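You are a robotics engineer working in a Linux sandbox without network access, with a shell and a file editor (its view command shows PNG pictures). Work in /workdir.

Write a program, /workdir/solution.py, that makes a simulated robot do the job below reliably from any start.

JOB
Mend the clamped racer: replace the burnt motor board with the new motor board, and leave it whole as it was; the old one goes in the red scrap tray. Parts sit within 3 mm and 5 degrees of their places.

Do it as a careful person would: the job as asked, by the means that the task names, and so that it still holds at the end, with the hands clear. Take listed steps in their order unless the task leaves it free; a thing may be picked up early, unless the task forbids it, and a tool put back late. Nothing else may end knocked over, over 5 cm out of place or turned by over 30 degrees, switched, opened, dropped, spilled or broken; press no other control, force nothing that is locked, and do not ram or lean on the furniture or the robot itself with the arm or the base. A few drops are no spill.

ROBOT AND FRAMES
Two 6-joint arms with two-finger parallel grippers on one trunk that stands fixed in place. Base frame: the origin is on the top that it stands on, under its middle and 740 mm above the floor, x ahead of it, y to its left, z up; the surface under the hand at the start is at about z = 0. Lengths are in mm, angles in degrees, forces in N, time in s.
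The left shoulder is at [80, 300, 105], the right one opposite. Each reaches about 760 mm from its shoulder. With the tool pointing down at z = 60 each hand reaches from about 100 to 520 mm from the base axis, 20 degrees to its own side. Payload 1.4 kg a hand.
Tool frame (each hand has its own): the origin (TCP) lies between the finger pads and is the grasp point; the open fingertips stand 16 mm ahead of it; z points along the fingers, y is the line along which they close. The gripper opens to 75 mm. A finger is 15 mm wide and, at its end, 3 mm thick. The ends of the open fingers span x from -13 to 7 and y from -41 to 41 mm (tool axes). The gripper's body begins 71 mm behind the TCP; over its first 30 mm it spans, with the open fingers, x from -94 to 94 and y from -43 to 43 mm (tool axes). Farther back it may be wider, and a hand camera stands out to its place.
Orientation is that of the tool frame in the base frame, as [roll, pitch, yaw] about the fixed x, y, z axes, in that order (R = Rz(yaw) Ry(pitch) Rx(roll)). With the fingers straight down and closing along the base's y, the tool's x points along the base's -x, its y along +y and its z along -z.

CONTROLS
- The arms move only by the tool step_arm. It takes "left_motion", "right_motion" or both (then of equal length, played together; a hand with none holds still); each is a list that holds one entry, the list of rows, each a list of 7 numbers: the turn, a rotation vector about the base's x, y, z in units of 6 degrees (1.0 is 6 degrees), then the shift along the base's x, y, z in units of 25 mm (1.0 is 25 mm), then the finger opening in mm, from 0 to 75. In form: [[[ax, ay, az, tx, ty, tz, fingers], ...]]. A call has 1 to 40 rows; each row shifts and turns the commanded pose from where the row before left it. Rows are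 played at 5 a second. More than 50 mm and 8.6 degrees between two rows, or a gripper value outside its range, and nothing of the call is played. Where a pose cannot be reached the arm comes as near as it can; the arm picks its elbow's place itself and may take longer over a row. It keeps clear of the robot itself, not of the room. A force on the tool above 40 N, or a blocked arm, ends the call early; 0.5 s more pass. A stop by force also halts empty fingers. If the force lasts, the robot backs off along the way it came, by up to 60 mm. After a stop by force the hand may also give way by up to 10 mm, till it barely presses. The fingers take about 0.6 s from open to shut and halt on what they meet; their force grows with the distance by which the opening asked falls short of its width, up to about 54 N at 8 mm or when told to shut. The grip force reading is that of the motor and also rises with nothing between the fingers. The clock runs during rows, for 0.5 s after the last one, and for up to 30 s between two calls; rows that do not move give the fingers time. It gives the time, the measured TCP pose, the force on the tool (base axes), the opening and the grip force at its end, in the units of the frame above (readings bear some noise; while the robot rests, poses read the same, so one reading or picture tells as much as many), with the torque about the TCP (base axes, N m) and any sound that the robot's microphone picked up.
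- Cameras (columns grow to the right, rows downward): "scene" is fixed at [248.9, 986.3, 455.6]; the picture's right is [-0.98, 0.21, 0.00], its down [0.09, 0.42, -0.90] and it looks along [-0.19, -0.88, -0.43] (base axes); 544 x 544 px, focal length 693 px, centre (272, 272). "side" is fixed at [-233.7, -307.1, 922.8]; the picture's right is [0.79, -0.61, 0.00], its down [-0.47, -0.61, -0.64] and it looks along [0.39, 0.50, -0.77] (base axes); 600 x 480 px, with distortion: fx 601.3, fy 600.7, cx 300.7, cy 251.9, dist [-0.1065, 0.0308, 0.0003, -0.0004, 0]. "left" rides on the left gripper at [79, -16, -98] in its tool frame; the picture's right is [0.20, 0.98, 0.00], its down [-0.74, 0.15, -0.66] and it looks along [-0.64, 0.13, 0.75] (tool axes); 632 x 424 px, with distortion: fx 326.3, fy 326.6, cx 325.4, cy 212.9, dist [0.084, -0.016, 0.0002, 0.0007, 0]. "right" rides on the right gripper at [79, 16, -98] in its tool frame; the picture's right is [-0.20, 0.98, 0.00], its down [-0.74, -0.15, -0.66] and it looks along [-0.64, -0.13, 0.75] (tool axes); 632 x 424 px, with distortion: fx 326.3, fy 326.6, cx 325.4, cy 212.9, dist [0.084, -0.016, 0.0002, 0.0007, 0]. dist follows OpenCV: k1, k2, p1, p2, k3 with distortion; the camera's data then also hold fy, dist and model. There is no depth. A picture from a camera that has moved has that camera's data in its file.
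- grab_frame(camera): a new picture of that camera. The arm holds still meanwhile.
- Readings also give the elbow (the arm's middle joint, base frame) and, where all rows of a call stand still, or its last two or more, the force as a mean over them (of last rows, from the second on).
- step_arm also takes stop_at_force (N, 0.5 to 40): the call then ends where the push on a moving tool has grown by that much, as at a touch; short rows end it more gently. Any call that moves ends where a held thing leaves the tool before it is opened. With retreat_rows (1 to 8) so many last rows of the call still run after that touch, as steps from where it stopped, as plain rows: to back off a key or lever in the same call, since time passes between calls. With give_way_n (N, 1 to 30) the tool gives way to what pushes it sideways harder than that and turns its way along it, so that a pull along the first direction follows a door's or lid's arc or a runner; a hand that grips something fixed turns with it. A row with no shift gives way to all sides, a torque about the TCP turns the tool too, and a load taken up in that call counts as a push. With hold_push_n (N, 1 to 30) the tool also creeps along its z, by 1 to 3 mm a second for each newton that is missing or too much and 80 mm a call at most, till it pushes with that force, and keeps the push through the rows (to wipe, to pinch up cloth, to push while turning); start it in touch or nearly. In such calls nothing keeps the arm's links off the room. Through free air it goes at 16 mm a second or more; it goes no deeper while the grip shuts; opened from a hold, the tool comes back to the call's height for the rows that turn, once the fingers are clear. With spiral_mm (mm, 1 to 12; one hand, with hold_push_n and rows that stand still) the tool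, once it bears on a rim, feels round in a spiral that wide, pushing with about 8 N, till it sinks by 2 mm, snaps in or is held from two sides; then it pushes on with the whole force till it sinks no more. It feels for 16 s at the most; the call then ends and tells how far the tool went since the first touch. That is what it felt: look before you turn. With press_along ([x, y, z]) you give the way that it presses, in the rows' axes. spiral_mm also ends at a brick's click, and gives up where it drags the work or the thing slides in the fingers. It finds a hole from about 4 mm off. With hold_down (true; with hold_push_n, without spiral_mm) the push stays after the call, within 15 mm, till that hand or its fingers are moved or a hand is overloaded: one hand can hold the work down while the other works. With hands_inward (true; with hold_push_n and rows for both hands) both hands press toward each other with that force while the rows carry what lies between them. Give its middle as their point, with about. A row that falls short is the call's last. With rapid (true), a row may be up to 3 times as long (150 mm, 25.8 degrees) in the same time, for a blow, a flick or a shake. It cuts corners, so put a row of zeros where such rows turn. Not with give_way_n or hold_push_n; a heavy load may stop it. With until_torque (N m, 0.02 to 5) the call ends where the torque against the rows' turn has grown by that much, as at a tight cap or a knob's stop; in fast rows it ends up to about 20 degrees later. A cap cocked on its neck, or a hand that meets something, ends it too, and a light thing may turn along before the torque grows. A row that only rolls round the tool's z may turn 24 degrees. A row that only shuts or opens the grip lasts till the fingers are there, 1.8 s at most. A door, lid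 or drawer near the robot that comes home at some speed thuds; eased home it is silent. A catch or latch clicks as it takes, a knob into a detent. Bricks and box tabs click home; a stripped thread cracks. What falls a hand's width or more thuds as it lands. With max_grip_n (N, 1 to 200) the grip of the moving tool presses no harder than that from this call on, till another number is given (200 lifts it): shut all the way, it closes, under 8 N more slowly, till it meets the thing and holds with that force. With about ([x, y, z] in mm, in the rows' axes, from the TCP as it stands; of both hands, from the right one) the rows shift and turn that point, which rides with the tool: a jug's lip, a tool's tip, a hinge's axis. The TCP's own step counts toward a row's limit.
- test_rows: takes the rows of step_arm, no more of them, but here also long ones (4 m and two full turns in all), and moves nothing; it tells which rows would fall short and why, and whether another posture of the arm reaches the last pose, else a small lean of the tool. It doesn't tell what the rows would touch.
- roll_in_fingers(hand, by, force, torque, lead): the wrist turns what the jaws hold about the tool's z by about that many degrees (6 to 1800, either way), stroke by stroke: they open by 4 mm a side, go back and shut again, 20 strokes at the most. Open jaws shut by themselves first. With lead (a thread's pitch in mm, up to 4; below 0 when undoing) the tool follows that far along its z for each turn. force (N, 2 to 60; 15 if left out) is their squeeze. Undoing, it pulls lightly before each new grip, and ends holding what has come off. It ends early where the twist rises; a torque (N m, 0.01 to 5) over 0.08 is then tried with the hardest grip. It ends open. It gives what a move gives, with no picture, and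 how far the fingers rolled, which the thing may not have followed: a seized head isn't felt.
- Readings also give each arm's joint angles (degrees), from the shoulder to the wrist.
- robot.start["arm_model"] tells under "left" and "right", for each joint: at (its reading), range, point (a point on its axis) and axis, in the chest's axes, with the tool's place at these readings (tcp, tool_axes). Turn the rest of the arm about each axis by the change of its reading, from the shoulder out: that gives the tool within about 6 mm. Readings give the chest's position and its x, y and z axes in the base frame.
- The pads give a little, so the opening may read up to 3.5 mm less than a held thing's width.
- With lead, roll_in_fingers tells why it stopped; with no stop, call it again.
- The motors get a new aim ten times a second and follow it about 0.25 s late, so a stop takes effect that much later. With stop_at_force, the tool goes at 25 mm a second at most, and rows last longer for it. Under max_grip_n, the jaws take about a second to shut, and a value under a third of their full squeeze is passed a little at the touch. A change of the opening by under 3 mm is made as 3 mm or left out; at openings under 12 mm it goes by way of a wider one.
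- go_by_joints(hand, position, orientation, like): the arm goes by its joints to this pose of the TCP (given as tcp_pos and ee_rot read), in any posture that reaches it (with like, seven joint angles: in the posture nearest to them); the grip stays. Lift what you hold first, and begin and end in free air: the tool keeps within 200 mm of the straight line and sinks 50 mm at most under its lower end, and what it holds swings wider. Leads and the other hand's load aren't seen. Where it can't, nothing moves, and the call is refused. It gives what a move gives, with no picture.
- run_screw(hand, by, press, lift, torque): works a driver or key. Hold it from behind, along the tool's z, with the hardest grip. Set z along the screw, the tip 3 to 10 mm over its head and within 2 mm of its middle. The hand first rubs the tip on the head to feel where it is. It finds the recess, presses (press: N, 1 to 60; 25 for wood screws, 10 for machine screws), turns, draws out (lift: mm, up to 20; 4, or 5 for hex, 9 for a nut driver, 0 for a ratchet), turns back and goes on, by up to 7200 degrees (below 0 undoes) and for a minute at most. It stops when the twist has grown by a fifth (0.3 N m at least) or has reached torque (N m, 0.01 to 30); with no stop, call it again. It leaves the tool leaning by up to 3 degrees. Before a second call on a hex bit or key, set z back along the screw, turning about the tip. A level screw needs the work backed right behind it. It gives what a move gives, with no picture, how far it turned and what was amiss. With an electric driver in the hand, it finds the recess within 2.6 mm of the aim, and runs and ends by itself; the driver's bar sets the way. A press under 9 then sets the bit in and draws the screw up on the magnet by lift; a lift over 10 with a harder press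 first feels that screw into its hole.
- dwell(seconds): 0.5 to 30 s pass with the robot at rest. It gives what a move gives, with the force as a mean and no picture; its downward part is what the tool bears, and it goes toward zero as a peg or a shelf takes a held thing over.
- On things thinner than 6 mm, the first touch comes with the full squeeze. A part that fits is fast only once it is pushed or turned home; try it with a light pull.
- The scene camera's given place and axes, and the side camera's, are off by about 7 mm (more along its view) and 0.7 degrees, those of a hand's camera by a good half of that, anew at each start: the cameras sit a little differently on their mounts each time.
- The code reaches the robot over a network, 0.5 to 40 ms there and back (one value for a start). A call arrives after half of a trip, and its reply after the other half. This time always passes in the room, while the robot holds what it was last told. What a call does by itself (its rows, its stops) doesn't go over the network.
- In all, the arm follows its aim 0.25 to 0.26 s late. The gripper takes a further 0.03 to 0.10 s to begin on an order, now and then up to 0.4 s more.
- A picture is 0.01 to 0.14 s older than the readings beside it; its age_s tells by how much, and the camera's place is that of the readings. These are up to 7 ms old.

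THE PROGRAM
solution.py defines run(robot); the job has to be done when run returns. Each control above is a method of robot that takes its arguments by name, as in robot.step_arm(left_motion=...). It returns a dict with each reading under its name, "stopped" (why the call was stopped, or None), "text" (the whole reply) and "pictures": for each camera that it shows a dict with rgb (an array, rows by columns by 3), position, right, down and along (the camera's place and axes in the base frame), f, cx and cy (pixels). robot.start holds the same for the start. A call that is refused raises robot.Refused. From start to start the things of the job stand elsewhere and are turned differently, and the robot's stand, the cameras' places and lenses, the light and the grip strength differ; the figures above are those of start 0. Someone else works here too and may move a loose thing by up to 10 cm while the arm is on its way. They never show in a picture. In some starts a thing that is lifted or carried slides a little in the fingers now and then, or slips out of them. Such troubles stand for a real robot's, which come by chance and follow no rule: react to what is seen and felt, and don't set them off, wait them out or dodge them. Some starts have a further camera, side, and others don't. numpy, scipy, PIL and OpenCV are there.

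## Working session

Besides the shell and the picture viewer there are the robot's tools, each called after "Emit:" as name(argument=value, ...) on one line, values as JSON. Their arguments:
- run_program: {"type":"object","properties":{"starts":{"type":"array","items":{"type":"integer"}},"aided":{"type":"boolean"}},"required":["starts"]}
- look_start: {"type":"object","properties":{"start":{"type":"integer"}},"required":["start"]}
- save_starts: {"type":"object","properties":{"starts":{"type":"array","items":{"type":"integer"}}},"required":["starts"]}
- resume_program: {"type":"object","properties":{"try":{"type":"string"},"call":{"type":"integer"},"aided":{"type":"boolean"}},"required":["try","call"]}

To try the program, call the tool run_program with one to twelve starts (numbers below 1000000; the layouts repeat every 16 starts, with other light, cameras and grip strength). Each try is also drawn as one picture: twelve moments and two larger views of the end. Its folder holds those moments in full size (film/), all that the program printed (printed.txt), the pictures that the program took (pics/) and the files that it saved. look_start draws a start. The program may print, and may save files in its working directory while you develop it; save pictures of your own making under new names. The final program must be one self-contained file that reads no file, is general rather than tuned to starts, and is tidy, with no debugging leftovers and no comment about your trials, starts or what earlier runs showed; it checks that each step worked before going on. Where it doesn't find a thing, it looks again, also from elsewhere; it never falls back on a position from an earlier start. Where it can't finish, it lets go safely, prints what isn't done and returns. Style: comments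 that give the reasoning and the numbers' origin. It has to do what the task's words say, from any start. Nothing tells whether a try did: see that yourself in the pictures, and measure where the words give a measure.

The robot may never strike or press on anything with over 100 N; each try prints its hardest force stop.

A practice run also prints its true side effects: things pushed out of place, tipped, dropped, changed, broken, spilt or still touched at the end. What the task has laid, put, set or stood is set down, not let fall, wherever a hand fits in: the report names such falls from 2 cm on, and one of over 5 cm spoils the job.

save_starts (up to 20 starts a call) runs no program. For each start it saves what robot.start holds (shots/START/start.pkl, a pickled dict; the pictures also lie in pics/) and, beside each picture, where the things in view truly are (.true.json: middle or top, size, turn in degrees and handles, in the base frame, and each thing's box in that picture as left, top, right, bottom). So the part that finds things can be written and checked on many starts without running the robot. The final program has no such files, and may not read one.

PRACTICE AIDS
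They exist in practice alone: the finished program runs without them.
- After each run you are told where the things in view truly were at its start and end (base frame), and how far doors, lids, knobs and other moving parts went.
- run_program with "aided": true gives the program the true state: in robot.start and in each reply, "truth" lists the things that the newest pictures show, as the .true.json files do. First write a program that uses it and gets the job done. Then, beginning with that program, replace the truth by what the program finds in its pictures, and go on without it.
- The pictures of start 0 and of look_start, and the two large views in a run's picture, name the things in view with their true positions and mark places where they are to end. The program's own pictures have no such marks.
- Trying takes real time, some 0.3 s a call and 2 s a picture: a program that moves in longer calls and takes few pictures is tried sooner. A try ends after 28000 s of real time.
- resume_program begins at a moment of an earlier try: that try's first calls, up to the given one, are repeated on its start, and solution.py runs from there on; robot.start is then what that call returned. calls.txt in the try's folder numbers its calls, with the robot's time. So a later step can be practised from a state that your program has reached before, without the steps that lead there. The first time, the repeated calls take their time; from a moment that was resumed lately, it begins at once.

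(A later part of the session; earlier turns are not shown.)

View /tmp/m_side0.png

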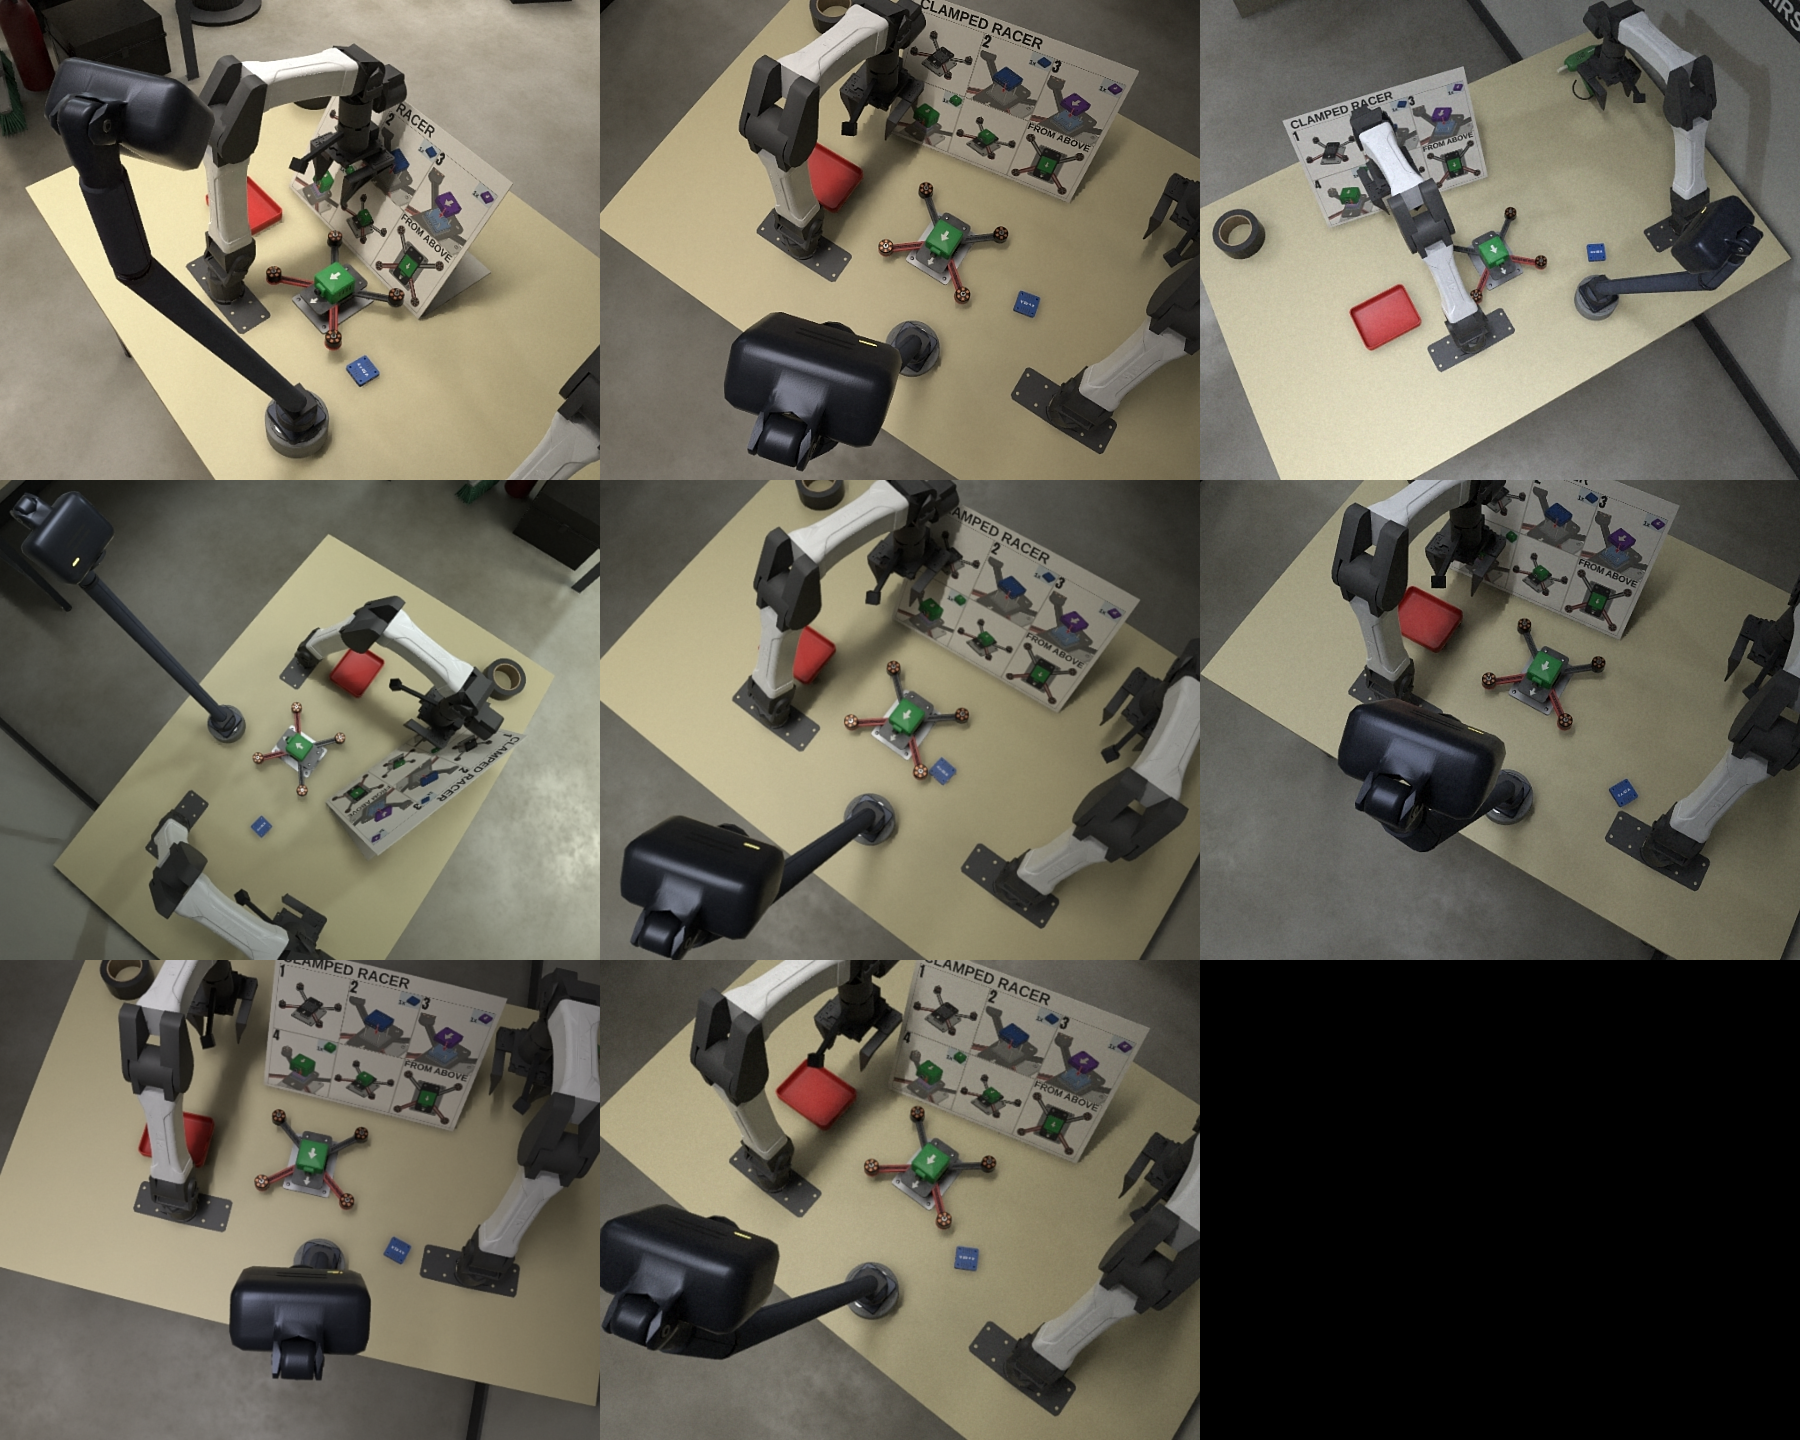

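View /tmp/m_scene0.png

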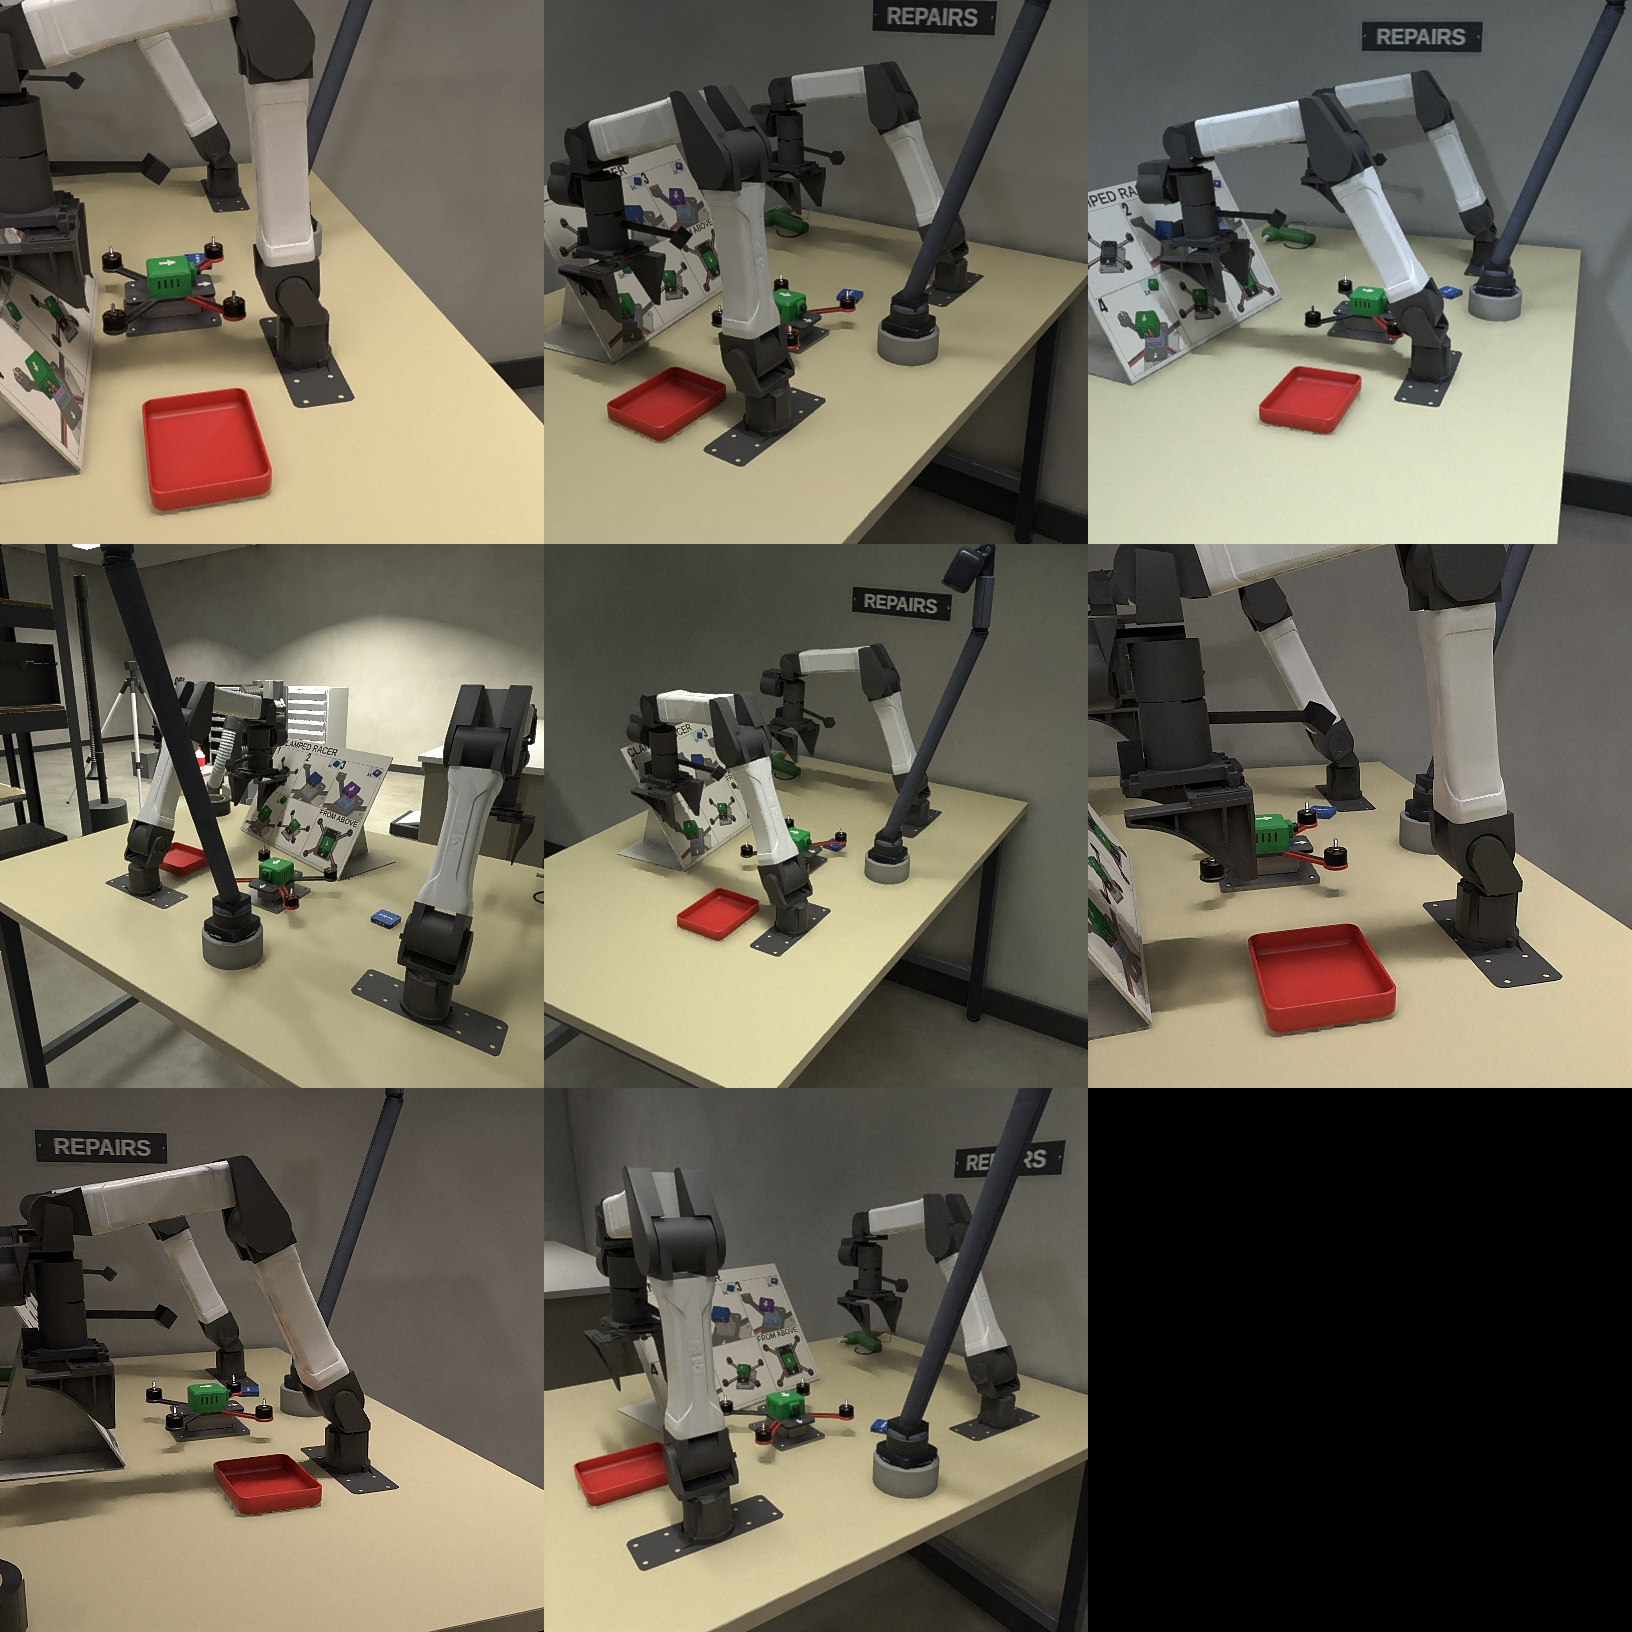

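View /tmp/m_side1.png

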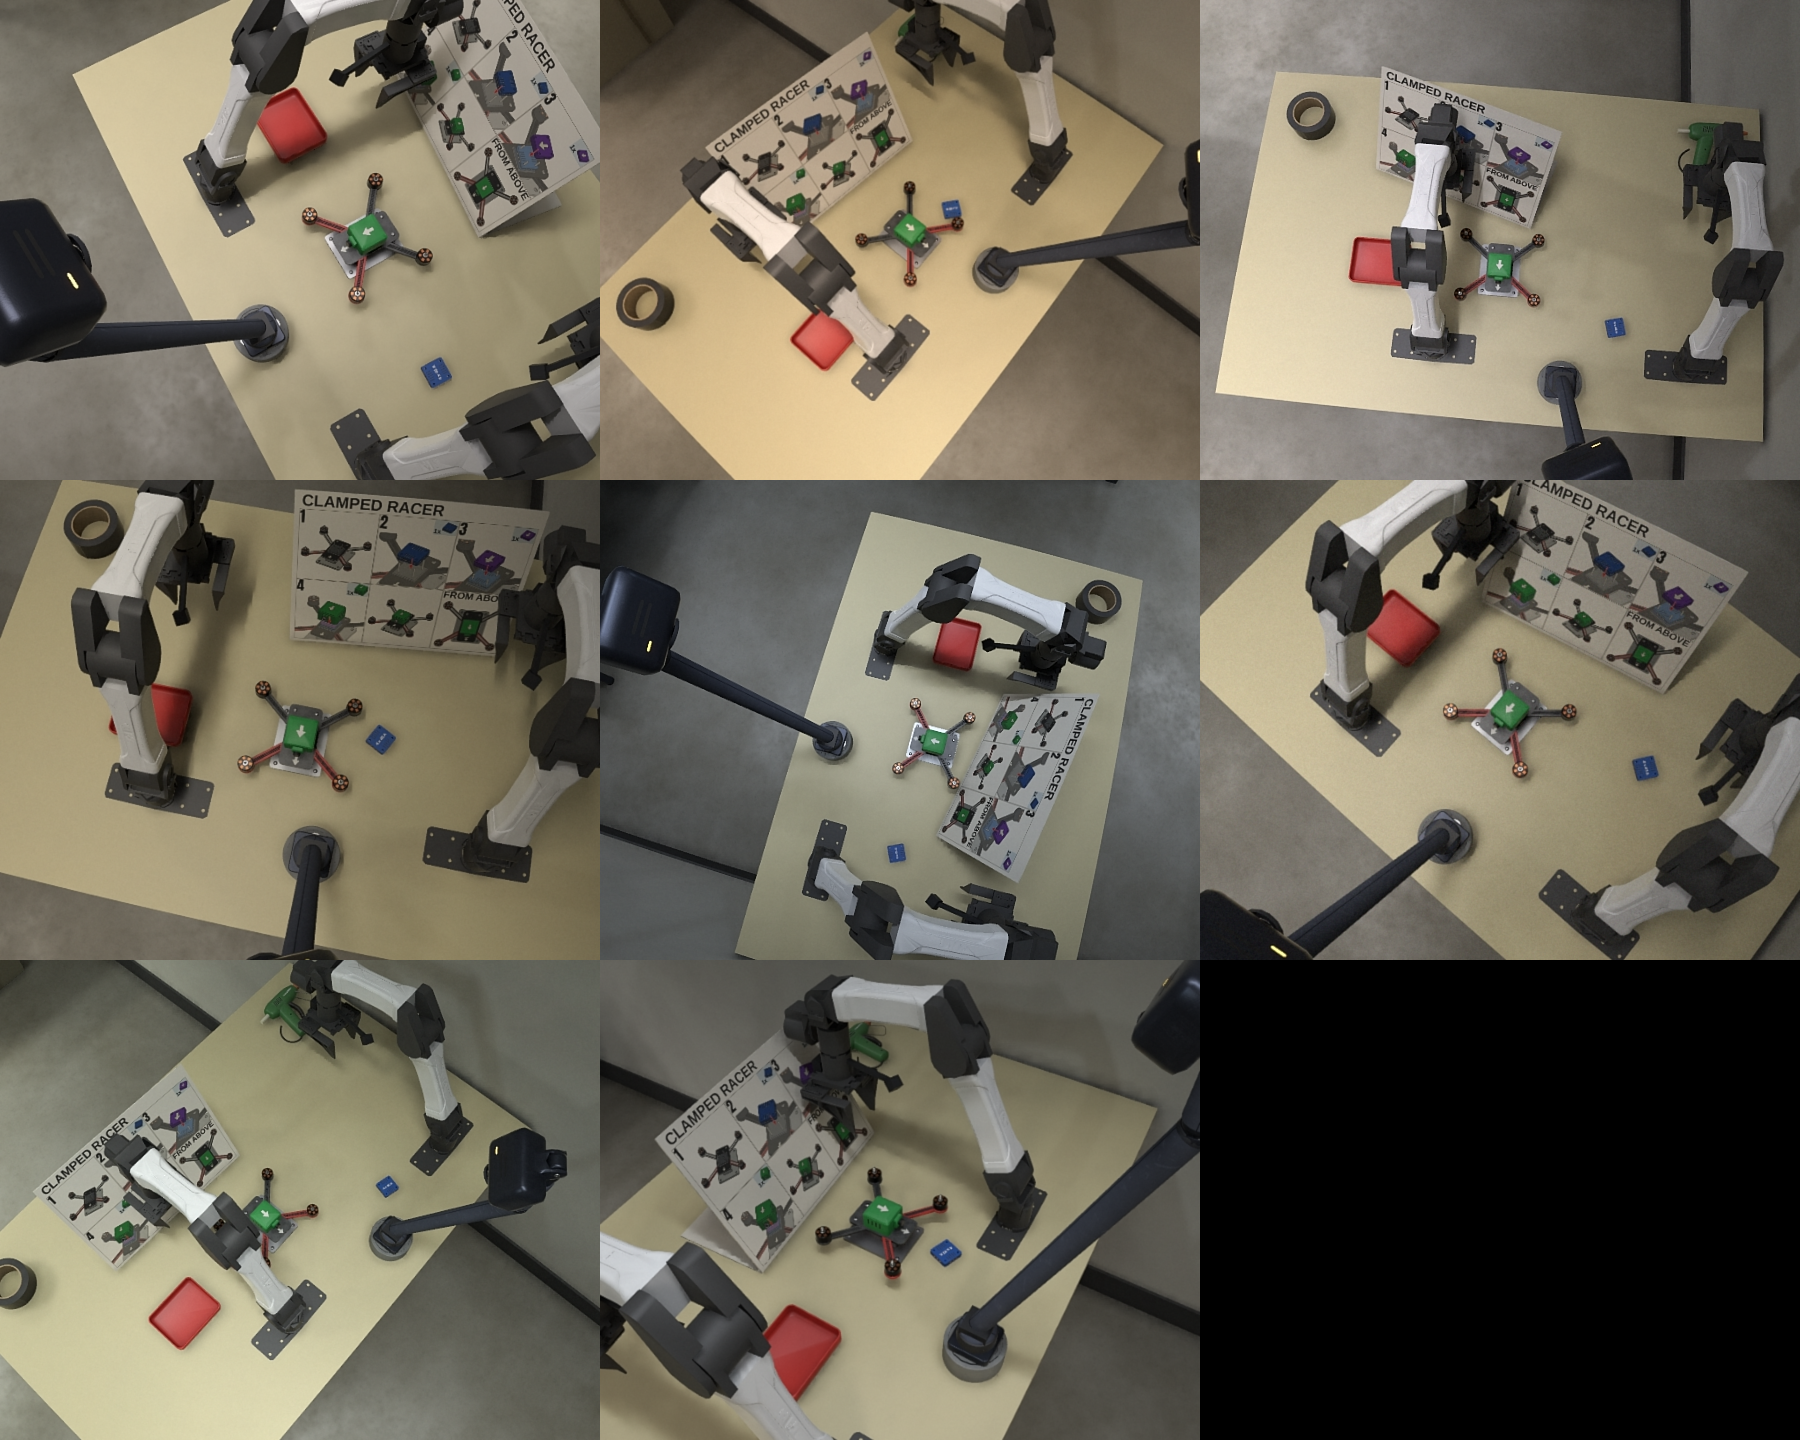

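View /tmp/m_scene1.png

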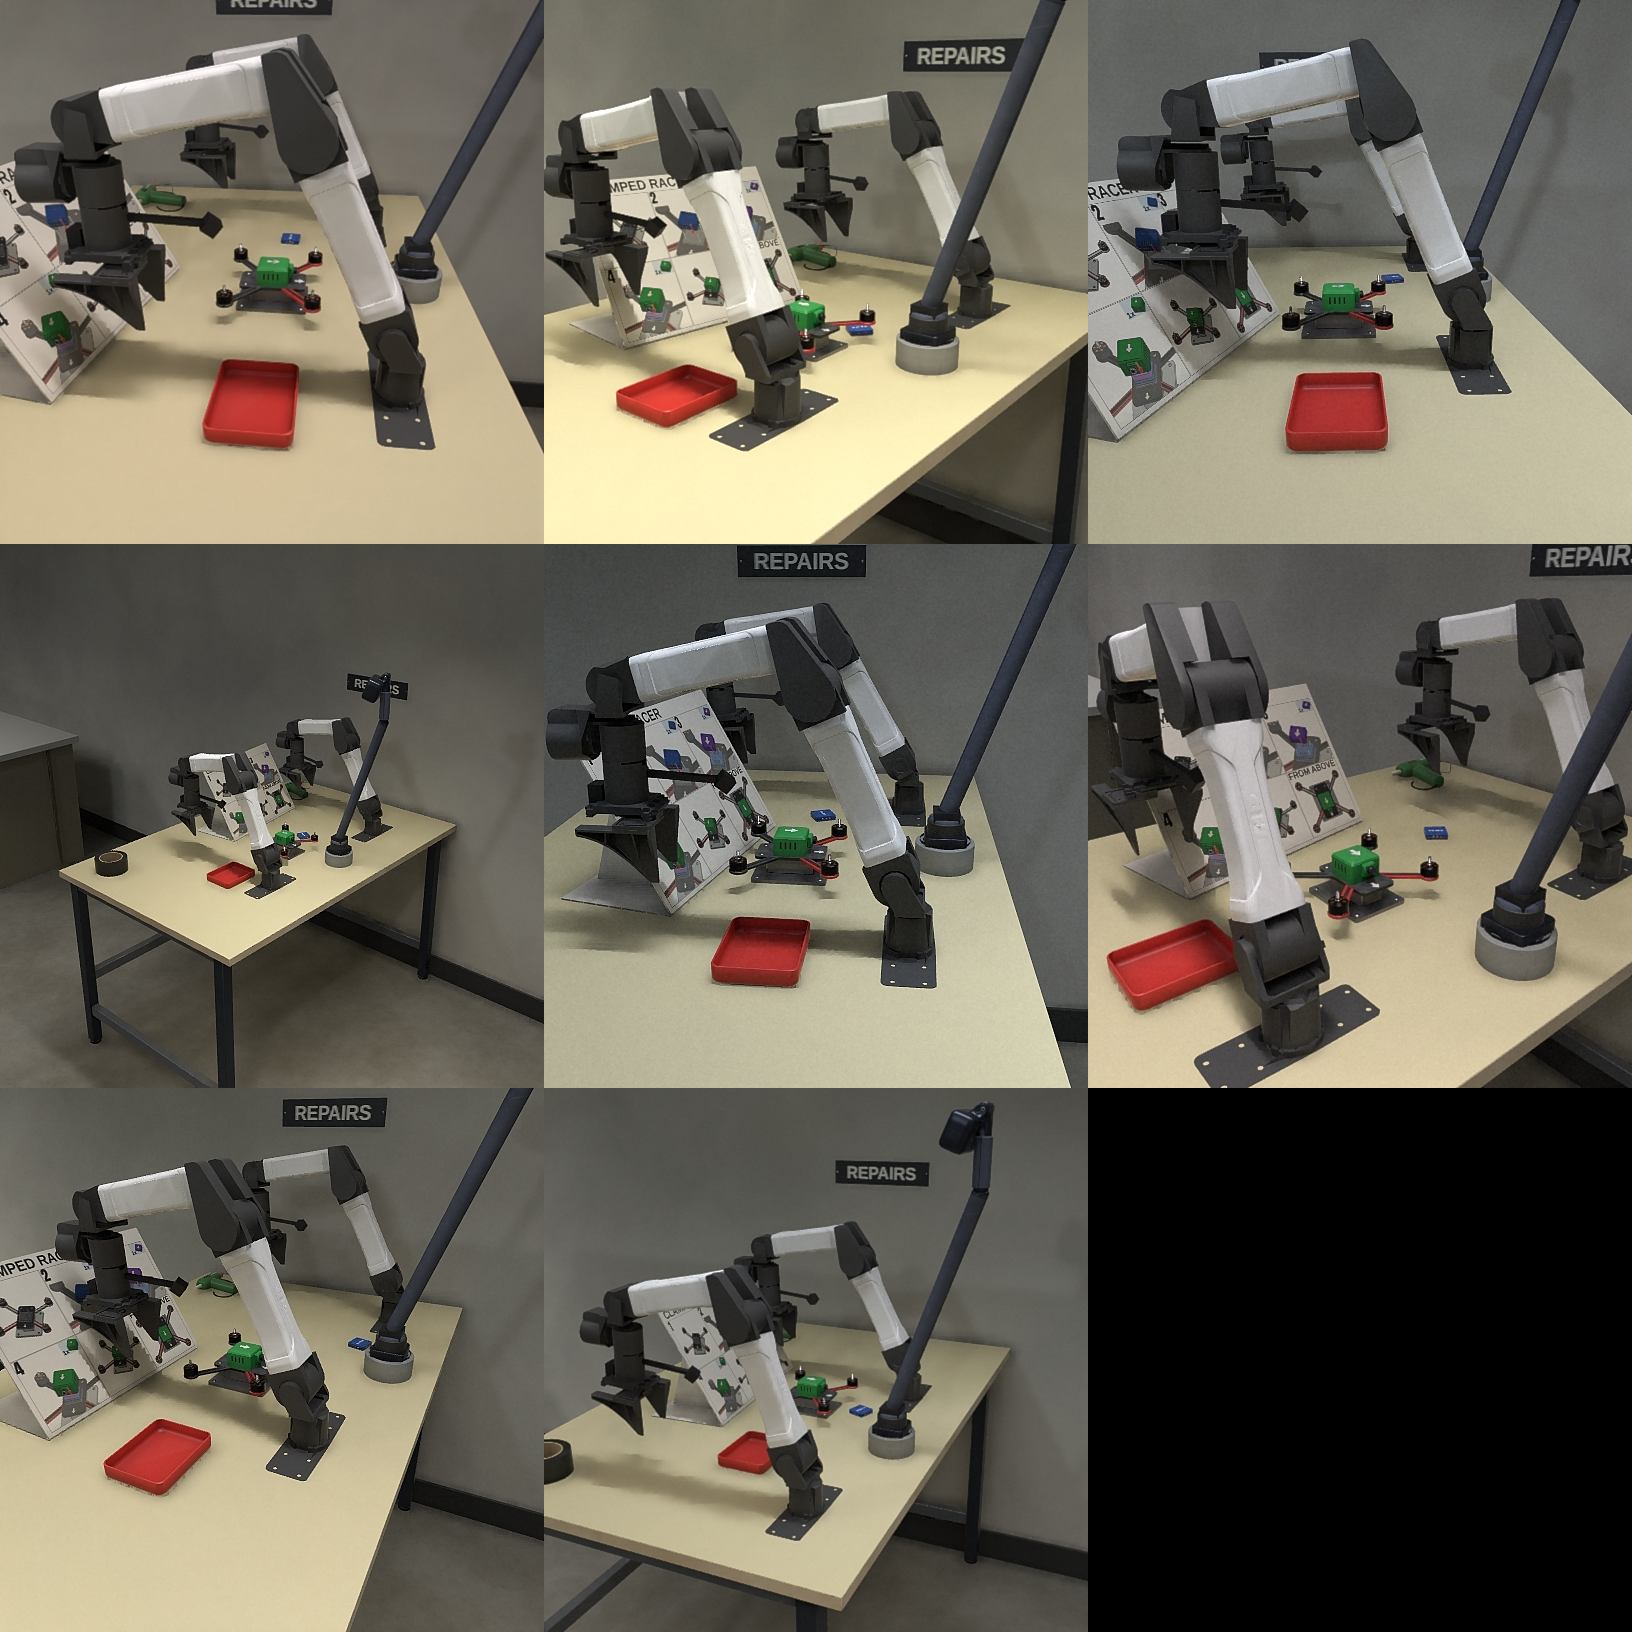

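```bash
cd /workdir; cat > solution.py <<'EOF'
import os, sys, time
import numpy as np
from scipy.spatial.transform import Rotation as Rot

def pose(r, h):
    return np.array(r[h+'_tcp_pos'], float), Rot.from_euler('xyz', r[h+'_ee_rot'], degrees=True).as_matrix()

def run(robot):
    print(os.getcwd(), os.listdir('.'), sys.argv, __file__ if '__file__' in globals() else None)
    print([a for a in dir(robot) if not a.startswith('_')])
    st = robot.start
    print(st.keys())
    cmd = {h: pose(st, h) for h in ('left', 'right')}
    def move(h, p, R, g=75):
        p0, R0 = cmd[h]
        dp = np.array(p) - p0
        rv = Rot.from_matrix(R @ R0.T).as_rotvec(degrees=True)
        n = int(max(1, np.ceil(np.linalg.norm(dp)/30), np.ceil(np.linalg.norm(rv)/7)))
        rows = [[*(rv/n/6), *(dp/n/25), g]]*n
        rows = [[float(x) for x in r] for r in rows]
        t=time.time()
        r = robot.step_arm(**{h+'_motion': [rows]})
        cmd[h] = (np.array(p, float), R)
        print('cmd', p, Rot.from_matrix(R).as_euler('xyz', degrees=True).round(1), time.time()-t)
        print(r['text']); print(r.keys(), list(r.get('pictures', {})))
        return r
    def Rd(yaw=0, pitch=0):
        return (Rot.from_euler('z', yaw, degrees=True) * Rot.from_euler('y', -pitch, degrees=True) * Rot.from_euler('y', 180, degrees=True)).as_matrix()
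    move('left', [300, 300, 220], Rd())
    move('left', [300, 100, 250], Rd(-20, 20))
    r = robot.grab_frame(camera='left'); print(r.keys(), r['text'])
    move('left', [330, 100, 200], Rd(0, 20))
    r = robot.grab_frame(camera='left')
    move('left', [330, -10, 200], Rd(0, 20))
    r = robot.grab_frame(camera='left')
    move('left', [200, 60, 160], Rd(0, 0))
    r = robot.grab_frame(camera='left')
    move('left', [195, 60, 100], Rd(0, 0))
    r = robot.grab_frame(camera='left')
    move('left', [195, 60, 100], Rd(-90, 0))
    r = robot.grab_frame(camera='left')
    move('left', [195, 100, 120], Rd(-90, -30))
    r = robot.grab_frame(camera='left')
EOF
```

```text
(no output)
```

Emit:
run_program(starts=[9], aided=true)

```text
start 9: the program ran to its end; ended at 13 s after 15 calls; force stops 0; side effects: none; picture: runs/002_start9/film.png
truly, at the start (base frame, mm): new motor board middle [174.0, -63.0, 5.0], turned 50.0 degrees; drone canopy middle [197.0, 60.0, 58.0], turned -90.0 degrees; red scrap tray top [200.0, 350.0, 4.0], turned -90.0 degrees; scrap tray middle [200.0, 350.0, 13.0], turned -90.0 degrees; glue gun middle [565.0, -460.0, 18.0], turned -86.0 degrees; leaflet middle [492.0, 44.0, 133.0], turned -97.0 degrees; duct tape middle [565.0, 580.0, 24.0], turned -94.0 degrees
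truly, at the end (base frame, mm): new motor board middle [174.0, -63.0, 5.0], turned 50.0 degrees; drone canopy middle [197.0, 60.0, 58.0], turned -90.0 degrees; red scrap tray top [200.0, 350.0, 4.0], turned -90.0 degrees; leaflet middle [492.0, 44.0, 133.0], turned -97.0 degrees; glue gun middle [565.0, -460.0, 18.0], turned -86.0 degrees; scrap tray middle [200.0, 350.0, 13.0], turned -90.0 degrees
axes', 'truth', 'pictures']) []
cmd [195, 60, 100] [-180.    0.   90.] 0.9509303569793701
time_s: 11.5
left_tcp_pos: [249.4, 25.2, 57.4]
left_ee_rot: [177.6, 7.4, 90.9]
left_wrist_force: [2.1, -7.6, 2.5]
left_moment: [-0.04, 0.05, 0.22]
left_finger_gap: 74.8
left_gripper_force: 0.0
left_joint angles: [58.4, 16.2, 0.0, 100.8, 55.5, 88.3, -30.5]
left_elbow: [109.0, 220.0, 359.0]
right_tcp_pos: [398.6, -295.7, 120.1]
right_ee_rot: [179.7, -1.3, 180.0]
right_wrist_force: [-0.2, 0.1, 0.4]
right_moment: [0.0, 0.0, -0.01]
right_finger_gap: 75.1
right_gripper_force: 0.0
right_joint angles: [0.5, 26.2, 0.0, 73.6, 81.5, 89.7, 0.5]
right_elbow: [197.1, -298.8, 342.1]
left joints allow a turn about the tool's z of: [80.0, -160.0]
chest position: [0.0, 0.0, 105.1]
chest axes: [[1.0, 0.0, 0.0], [0.0, 1.0, 0.0], [0.0, 0.0, 1.0]]
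dict_keys(['stopped', 'text', 'time_s', 'left_tcp_pos', 'left_ee_rot', 'left_wrist_force', 'left_moment', 'left_finger_gap', 'left_gripper_force', 'left_joint angles', 'left_elbow', 'right_tcp_pos', 'right_ee_rot', 'right_wrist_force', 'right_moment', 'right_finger_gap', 'right_gripper_force', 'right_joint angles', 'right_elbow', "left joints allow a turn about the tool's z of", 'chest position', 'chest axes', 'truth', 'pictures']) []
cmd [195, 100, 120] [180. -30.  90.] 0.44538354873657227
time_s: 13.0
left_tcp_pos: [250.7, 25.4, 56.8]
left_ee_rot: [175.3, -9.6, 94.3]
left_wrist_force: [0.1, -11.4, 4.5]
left_moment: [-0.29, 0.18, 0.45]
left_finger_gap: 74.8
left_gripper_force: 0.0
left_joint angles: [62.3, 30.2, 0.0, 84.3, 72.5, 98.1, -23.4]
left_elbow: [131.0, 165.1, 332.8]
right_tcp_pos: [398.6, -295.8, 120.1]
right_ee_rot: [179.7, -1.3, 180.0]
right_wrist_force: [-0.4, -0.2, -0.1]
right_moment: [0.03, 0.03, 0.01]
right_finger_gap: 75.1
right_gripper_force: 0.1
right_joint angles: [0.5, 26.2, 0.0, 73.6, 81.5, 89.7, 0.5]
right_elbow: [197.1, -298.8, 342.1]
left joints allow a turn about the tool's z of: [90.0, -30.0]
chest position: [0.0, 0.0, 105.1]
chest axes: [[1.0, 0.0, 0.0], [0.0, 1.0, 0.0], [0.0, 0.0, 1.0]]
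dict_keys(['stopped', 'text', 'time_s', 'left_tcp_pos', 'left_ee_rot', 'left_wrist_force', 'left_moment', 'left_finger_gap', 'left_gripper_force', 'left_joint angles', 'left_elbow', 'right_tcp_pos', 'right_ee_rot', 'right_wrist_force', 'right_moment', 'right_finger_gap', 'right_gripper_force', 'right_joint angles', 'right_elbow', "left joints allow a turn about the tool's z of", 'chest position', 'chest axes', 'truth', 'pictures']) []
```

```bash
cd /workdir; ls runs/002_start9 runs/002_start9/*/; cat runs/002_start9/calls.txt | cut -c1-200; head -5 runs/002_start9/printed.txt | cut -c1-600; grep -E "^cmd|left_tcp|left_ee|stopp|left_wrist|time_s:|short|block" runs/002_start9/printed.txt | cut -c1-200 | grep -v dict_keys
```

```text
runs/002_start9:
calls.txt
film
film.png
pics
printed.txt
solution.py

runs/002_start9/film/:
00_0s.png
01_0s.png
02_6s.png
03_6s.png
04_6s.png
05_6s.png
06_12s.png
07_12s.png
08_12s.png
09_12s.png
10_13s.png
11_13s.png

runs/002_start9/pics/:
000_left.json
000_left.png
000_right.json
000_right.png
000_scene.json
000_scene.png
000_side.json
000_side.png
003_left.json
003_left.png
005_left.json
005_left.png
008_left.json
008_left.png
010_left.json
010_left.png
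012_left.json
012_left.png
015_left.json
015_left.png
017_left.json
017_left.png
1 1.2 s step_arm
2 3.1 s step_arm
3 3.1 s grab_frame
4 4.2 s step_arm
5 4.2 s grab_frame
6 5.5 s step_arm
7 5.5 s grab_frame
8 7.2 s step_arm
9 7.2 s grab_frame
10 8.4 s step_arm
11 8.4 s grab_frame
12 11.5 s step_arm
13 11.5 s grab_frame
14 13.0 s step_arm
15 13.0 s grab_frame
['Refused', 'start']
dict_keys(['stopped', 'text', 'time_s', 'left_tcp_pos', 'left_ee_rot', 'left_wrist_force', 'left_moment', 'left_finger_gap', 'left_gripper_force', 'left_joint angles', 'left_elbow', 'right_tcp_pos', 'right_ee_rot', 'right_wrist_force', 'right_moment', 'right_finger_gap', 'right_gripper_force', 'right_joint angles', 'right_elbow', 'chest position', 'chest axes', 'truth', 'pictures', 'arm_model'])
cmd [300, 300, 220] [180.   0. 180.] 0.42947959899902344
time_s: 1.2
cmd [300, 300, 220] [180.   0. 180.] 0.42947959899902344
time_s: 1.2
left_tcp_pos: [344.9, 297.3, 169.5]
left_ee_rot: [-179.8, -0.5, -179.9]
left_wrist_force: [1.6, -0.2, 0.3]
left hand out of reach, approached as far as the arm can: row 3 (row 3: joint 4 at its end (1 is at the shoulder); short by 8.0 mm and 0.0 degrees)
cmd [300, 100, 250] [180.  20. 160.] 0.5708491802215576
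time_s: 3.1
left_tcp_pos: [341.2, 99.2, 202.5]
left_ee_rot: [-179.3, 19.5, 159.9]
left_wrist_force: [-1.3, 0.3, 0.7]
cmd [330, 100, 200] [180.  20. 180.] 0.39106273651123047
time_s: 4.2
left_tcp_pos: [371.7, 95.6, 155.5]
left_ee_rot: [-179.1, 20.0, 179.7]
left_wrist_force: [-1.0, -0.1, 0.0]
cmd [330, -10, 200] [180.  20. 180.] 0.4140751361846924
time_s: 5.5
left_tcp_pos: [372.1, -11.1, 156.4]
left_ee_rot: [-179.1, 19.8, -180.0]
left_wrist_force: [-2.8, 4.2, -1.7]
cmd [200, 60, 160] [180.   0. 180.] 0.47066235542297363
time_s: 7.2
left_tcp_pos: [245.5, 58.3, 109.0]
left_ee_rot: [179.6, -0.3, 179.9]
left_wrist_force: [0.5, -0.2, -0.2]
cmd [195, 60, 100] [180.   0. 180.] 0.3187294006347656
time_s: 8.4
left_tcp_pos: [239.6, 58.5, 58.6]
left_ee_rot: [-179.6, 0.2, 180.0]
left_wrist_force: [1.4, -0.3, 6.0]
cmd [195, 60, 100] [-180.    0.   90.] 0.9509303569793701
time_s: 11.5
left_tcp_pos: [249.4, 25.2, 57.4]
left_ee_rot: [177.6, 7.4, 90.9]
left_wrist_force: [2.1, -7.6, 2.5]
cmd [195, 100, 120] [180. -30.  90.] 0.44538354873657227
time_s: 13.0
left_tcp_pos: [250.7, 25.4, 56.8]
left_ee_rot: [175.3, -9.6, 94.3]
left_wrist_force: [0.1, -11.4, 4.5]
```

View /workdir/runs/002_start9/film.png

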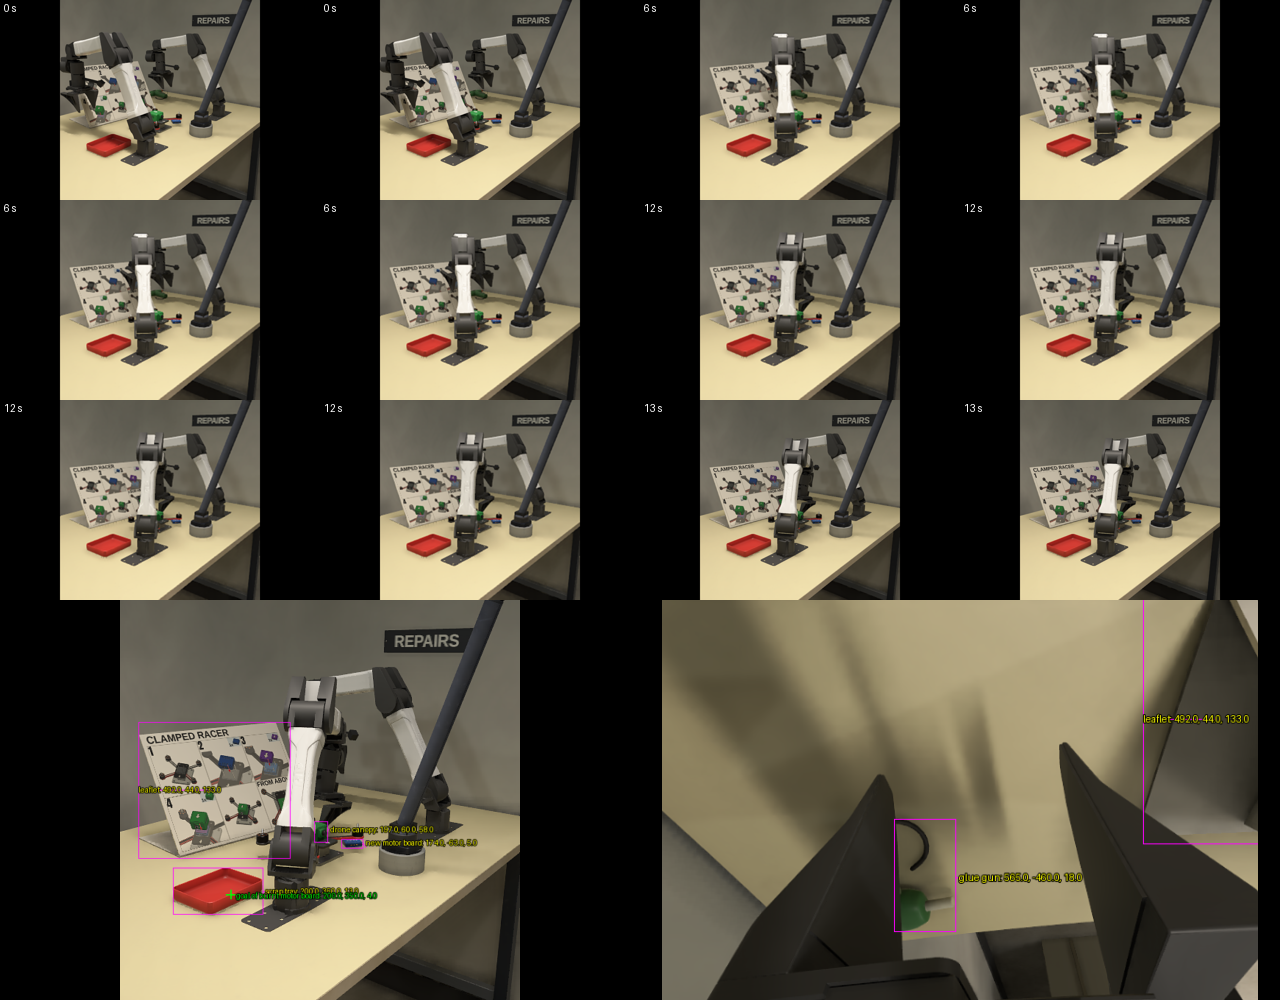

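```bash
cd /workdir; mkdir -p tools; cat > tools/mont.py <<'EOF'
import sys, numpy as np
from PIL import Image, ImageDraw
def mont(files, out, cols=2, scale=1.0, crop=None):
    ims=[]
    for f in files:
        im=Image.open(f).convert('RGB')
        if crop: im=im.crop(crop)
        if scale!=1: im=im.resize((int(im.width*scale),int(im.height*scale)),Image.LANCZOS)
        ImageDraw.Draw(im).text((3,3),'/'.join(f.split('/')[-3:]).replace('pics/',''),fill=(255,0,255))
        ims.append(im)
    w=max(i.width for i in ims);h=max(i.height for i in ims)
    rows=(len(ims)+cols-1)//cols
    M=Image.new('RGB',(w*cols,h*rows))
    for i,im in enumerate(ims): M.paste(im,(i%cols*w,i//cols*h))
    M.save(out)
if __name__=='__main__':
    import argparse
    a=argparse.ArgumentParser(); a.add_argument('files',nargs='+'); a.add_argument('-o',default='/tmp/m.png'); a.add_argument('-c',type=int,default=2); a.add_argument('-s',type=float,default=1); a.add_argument('-r',type=int,nargs=4)
    a=a.parse_args(); mont(a.files,a.o,a.c,a.s,a.r)
EOF
python3 tools/mont.py runs/002_start9/pics/0{03,05,08,10}_left.png -s 1.3
```

```text
(no output)
```

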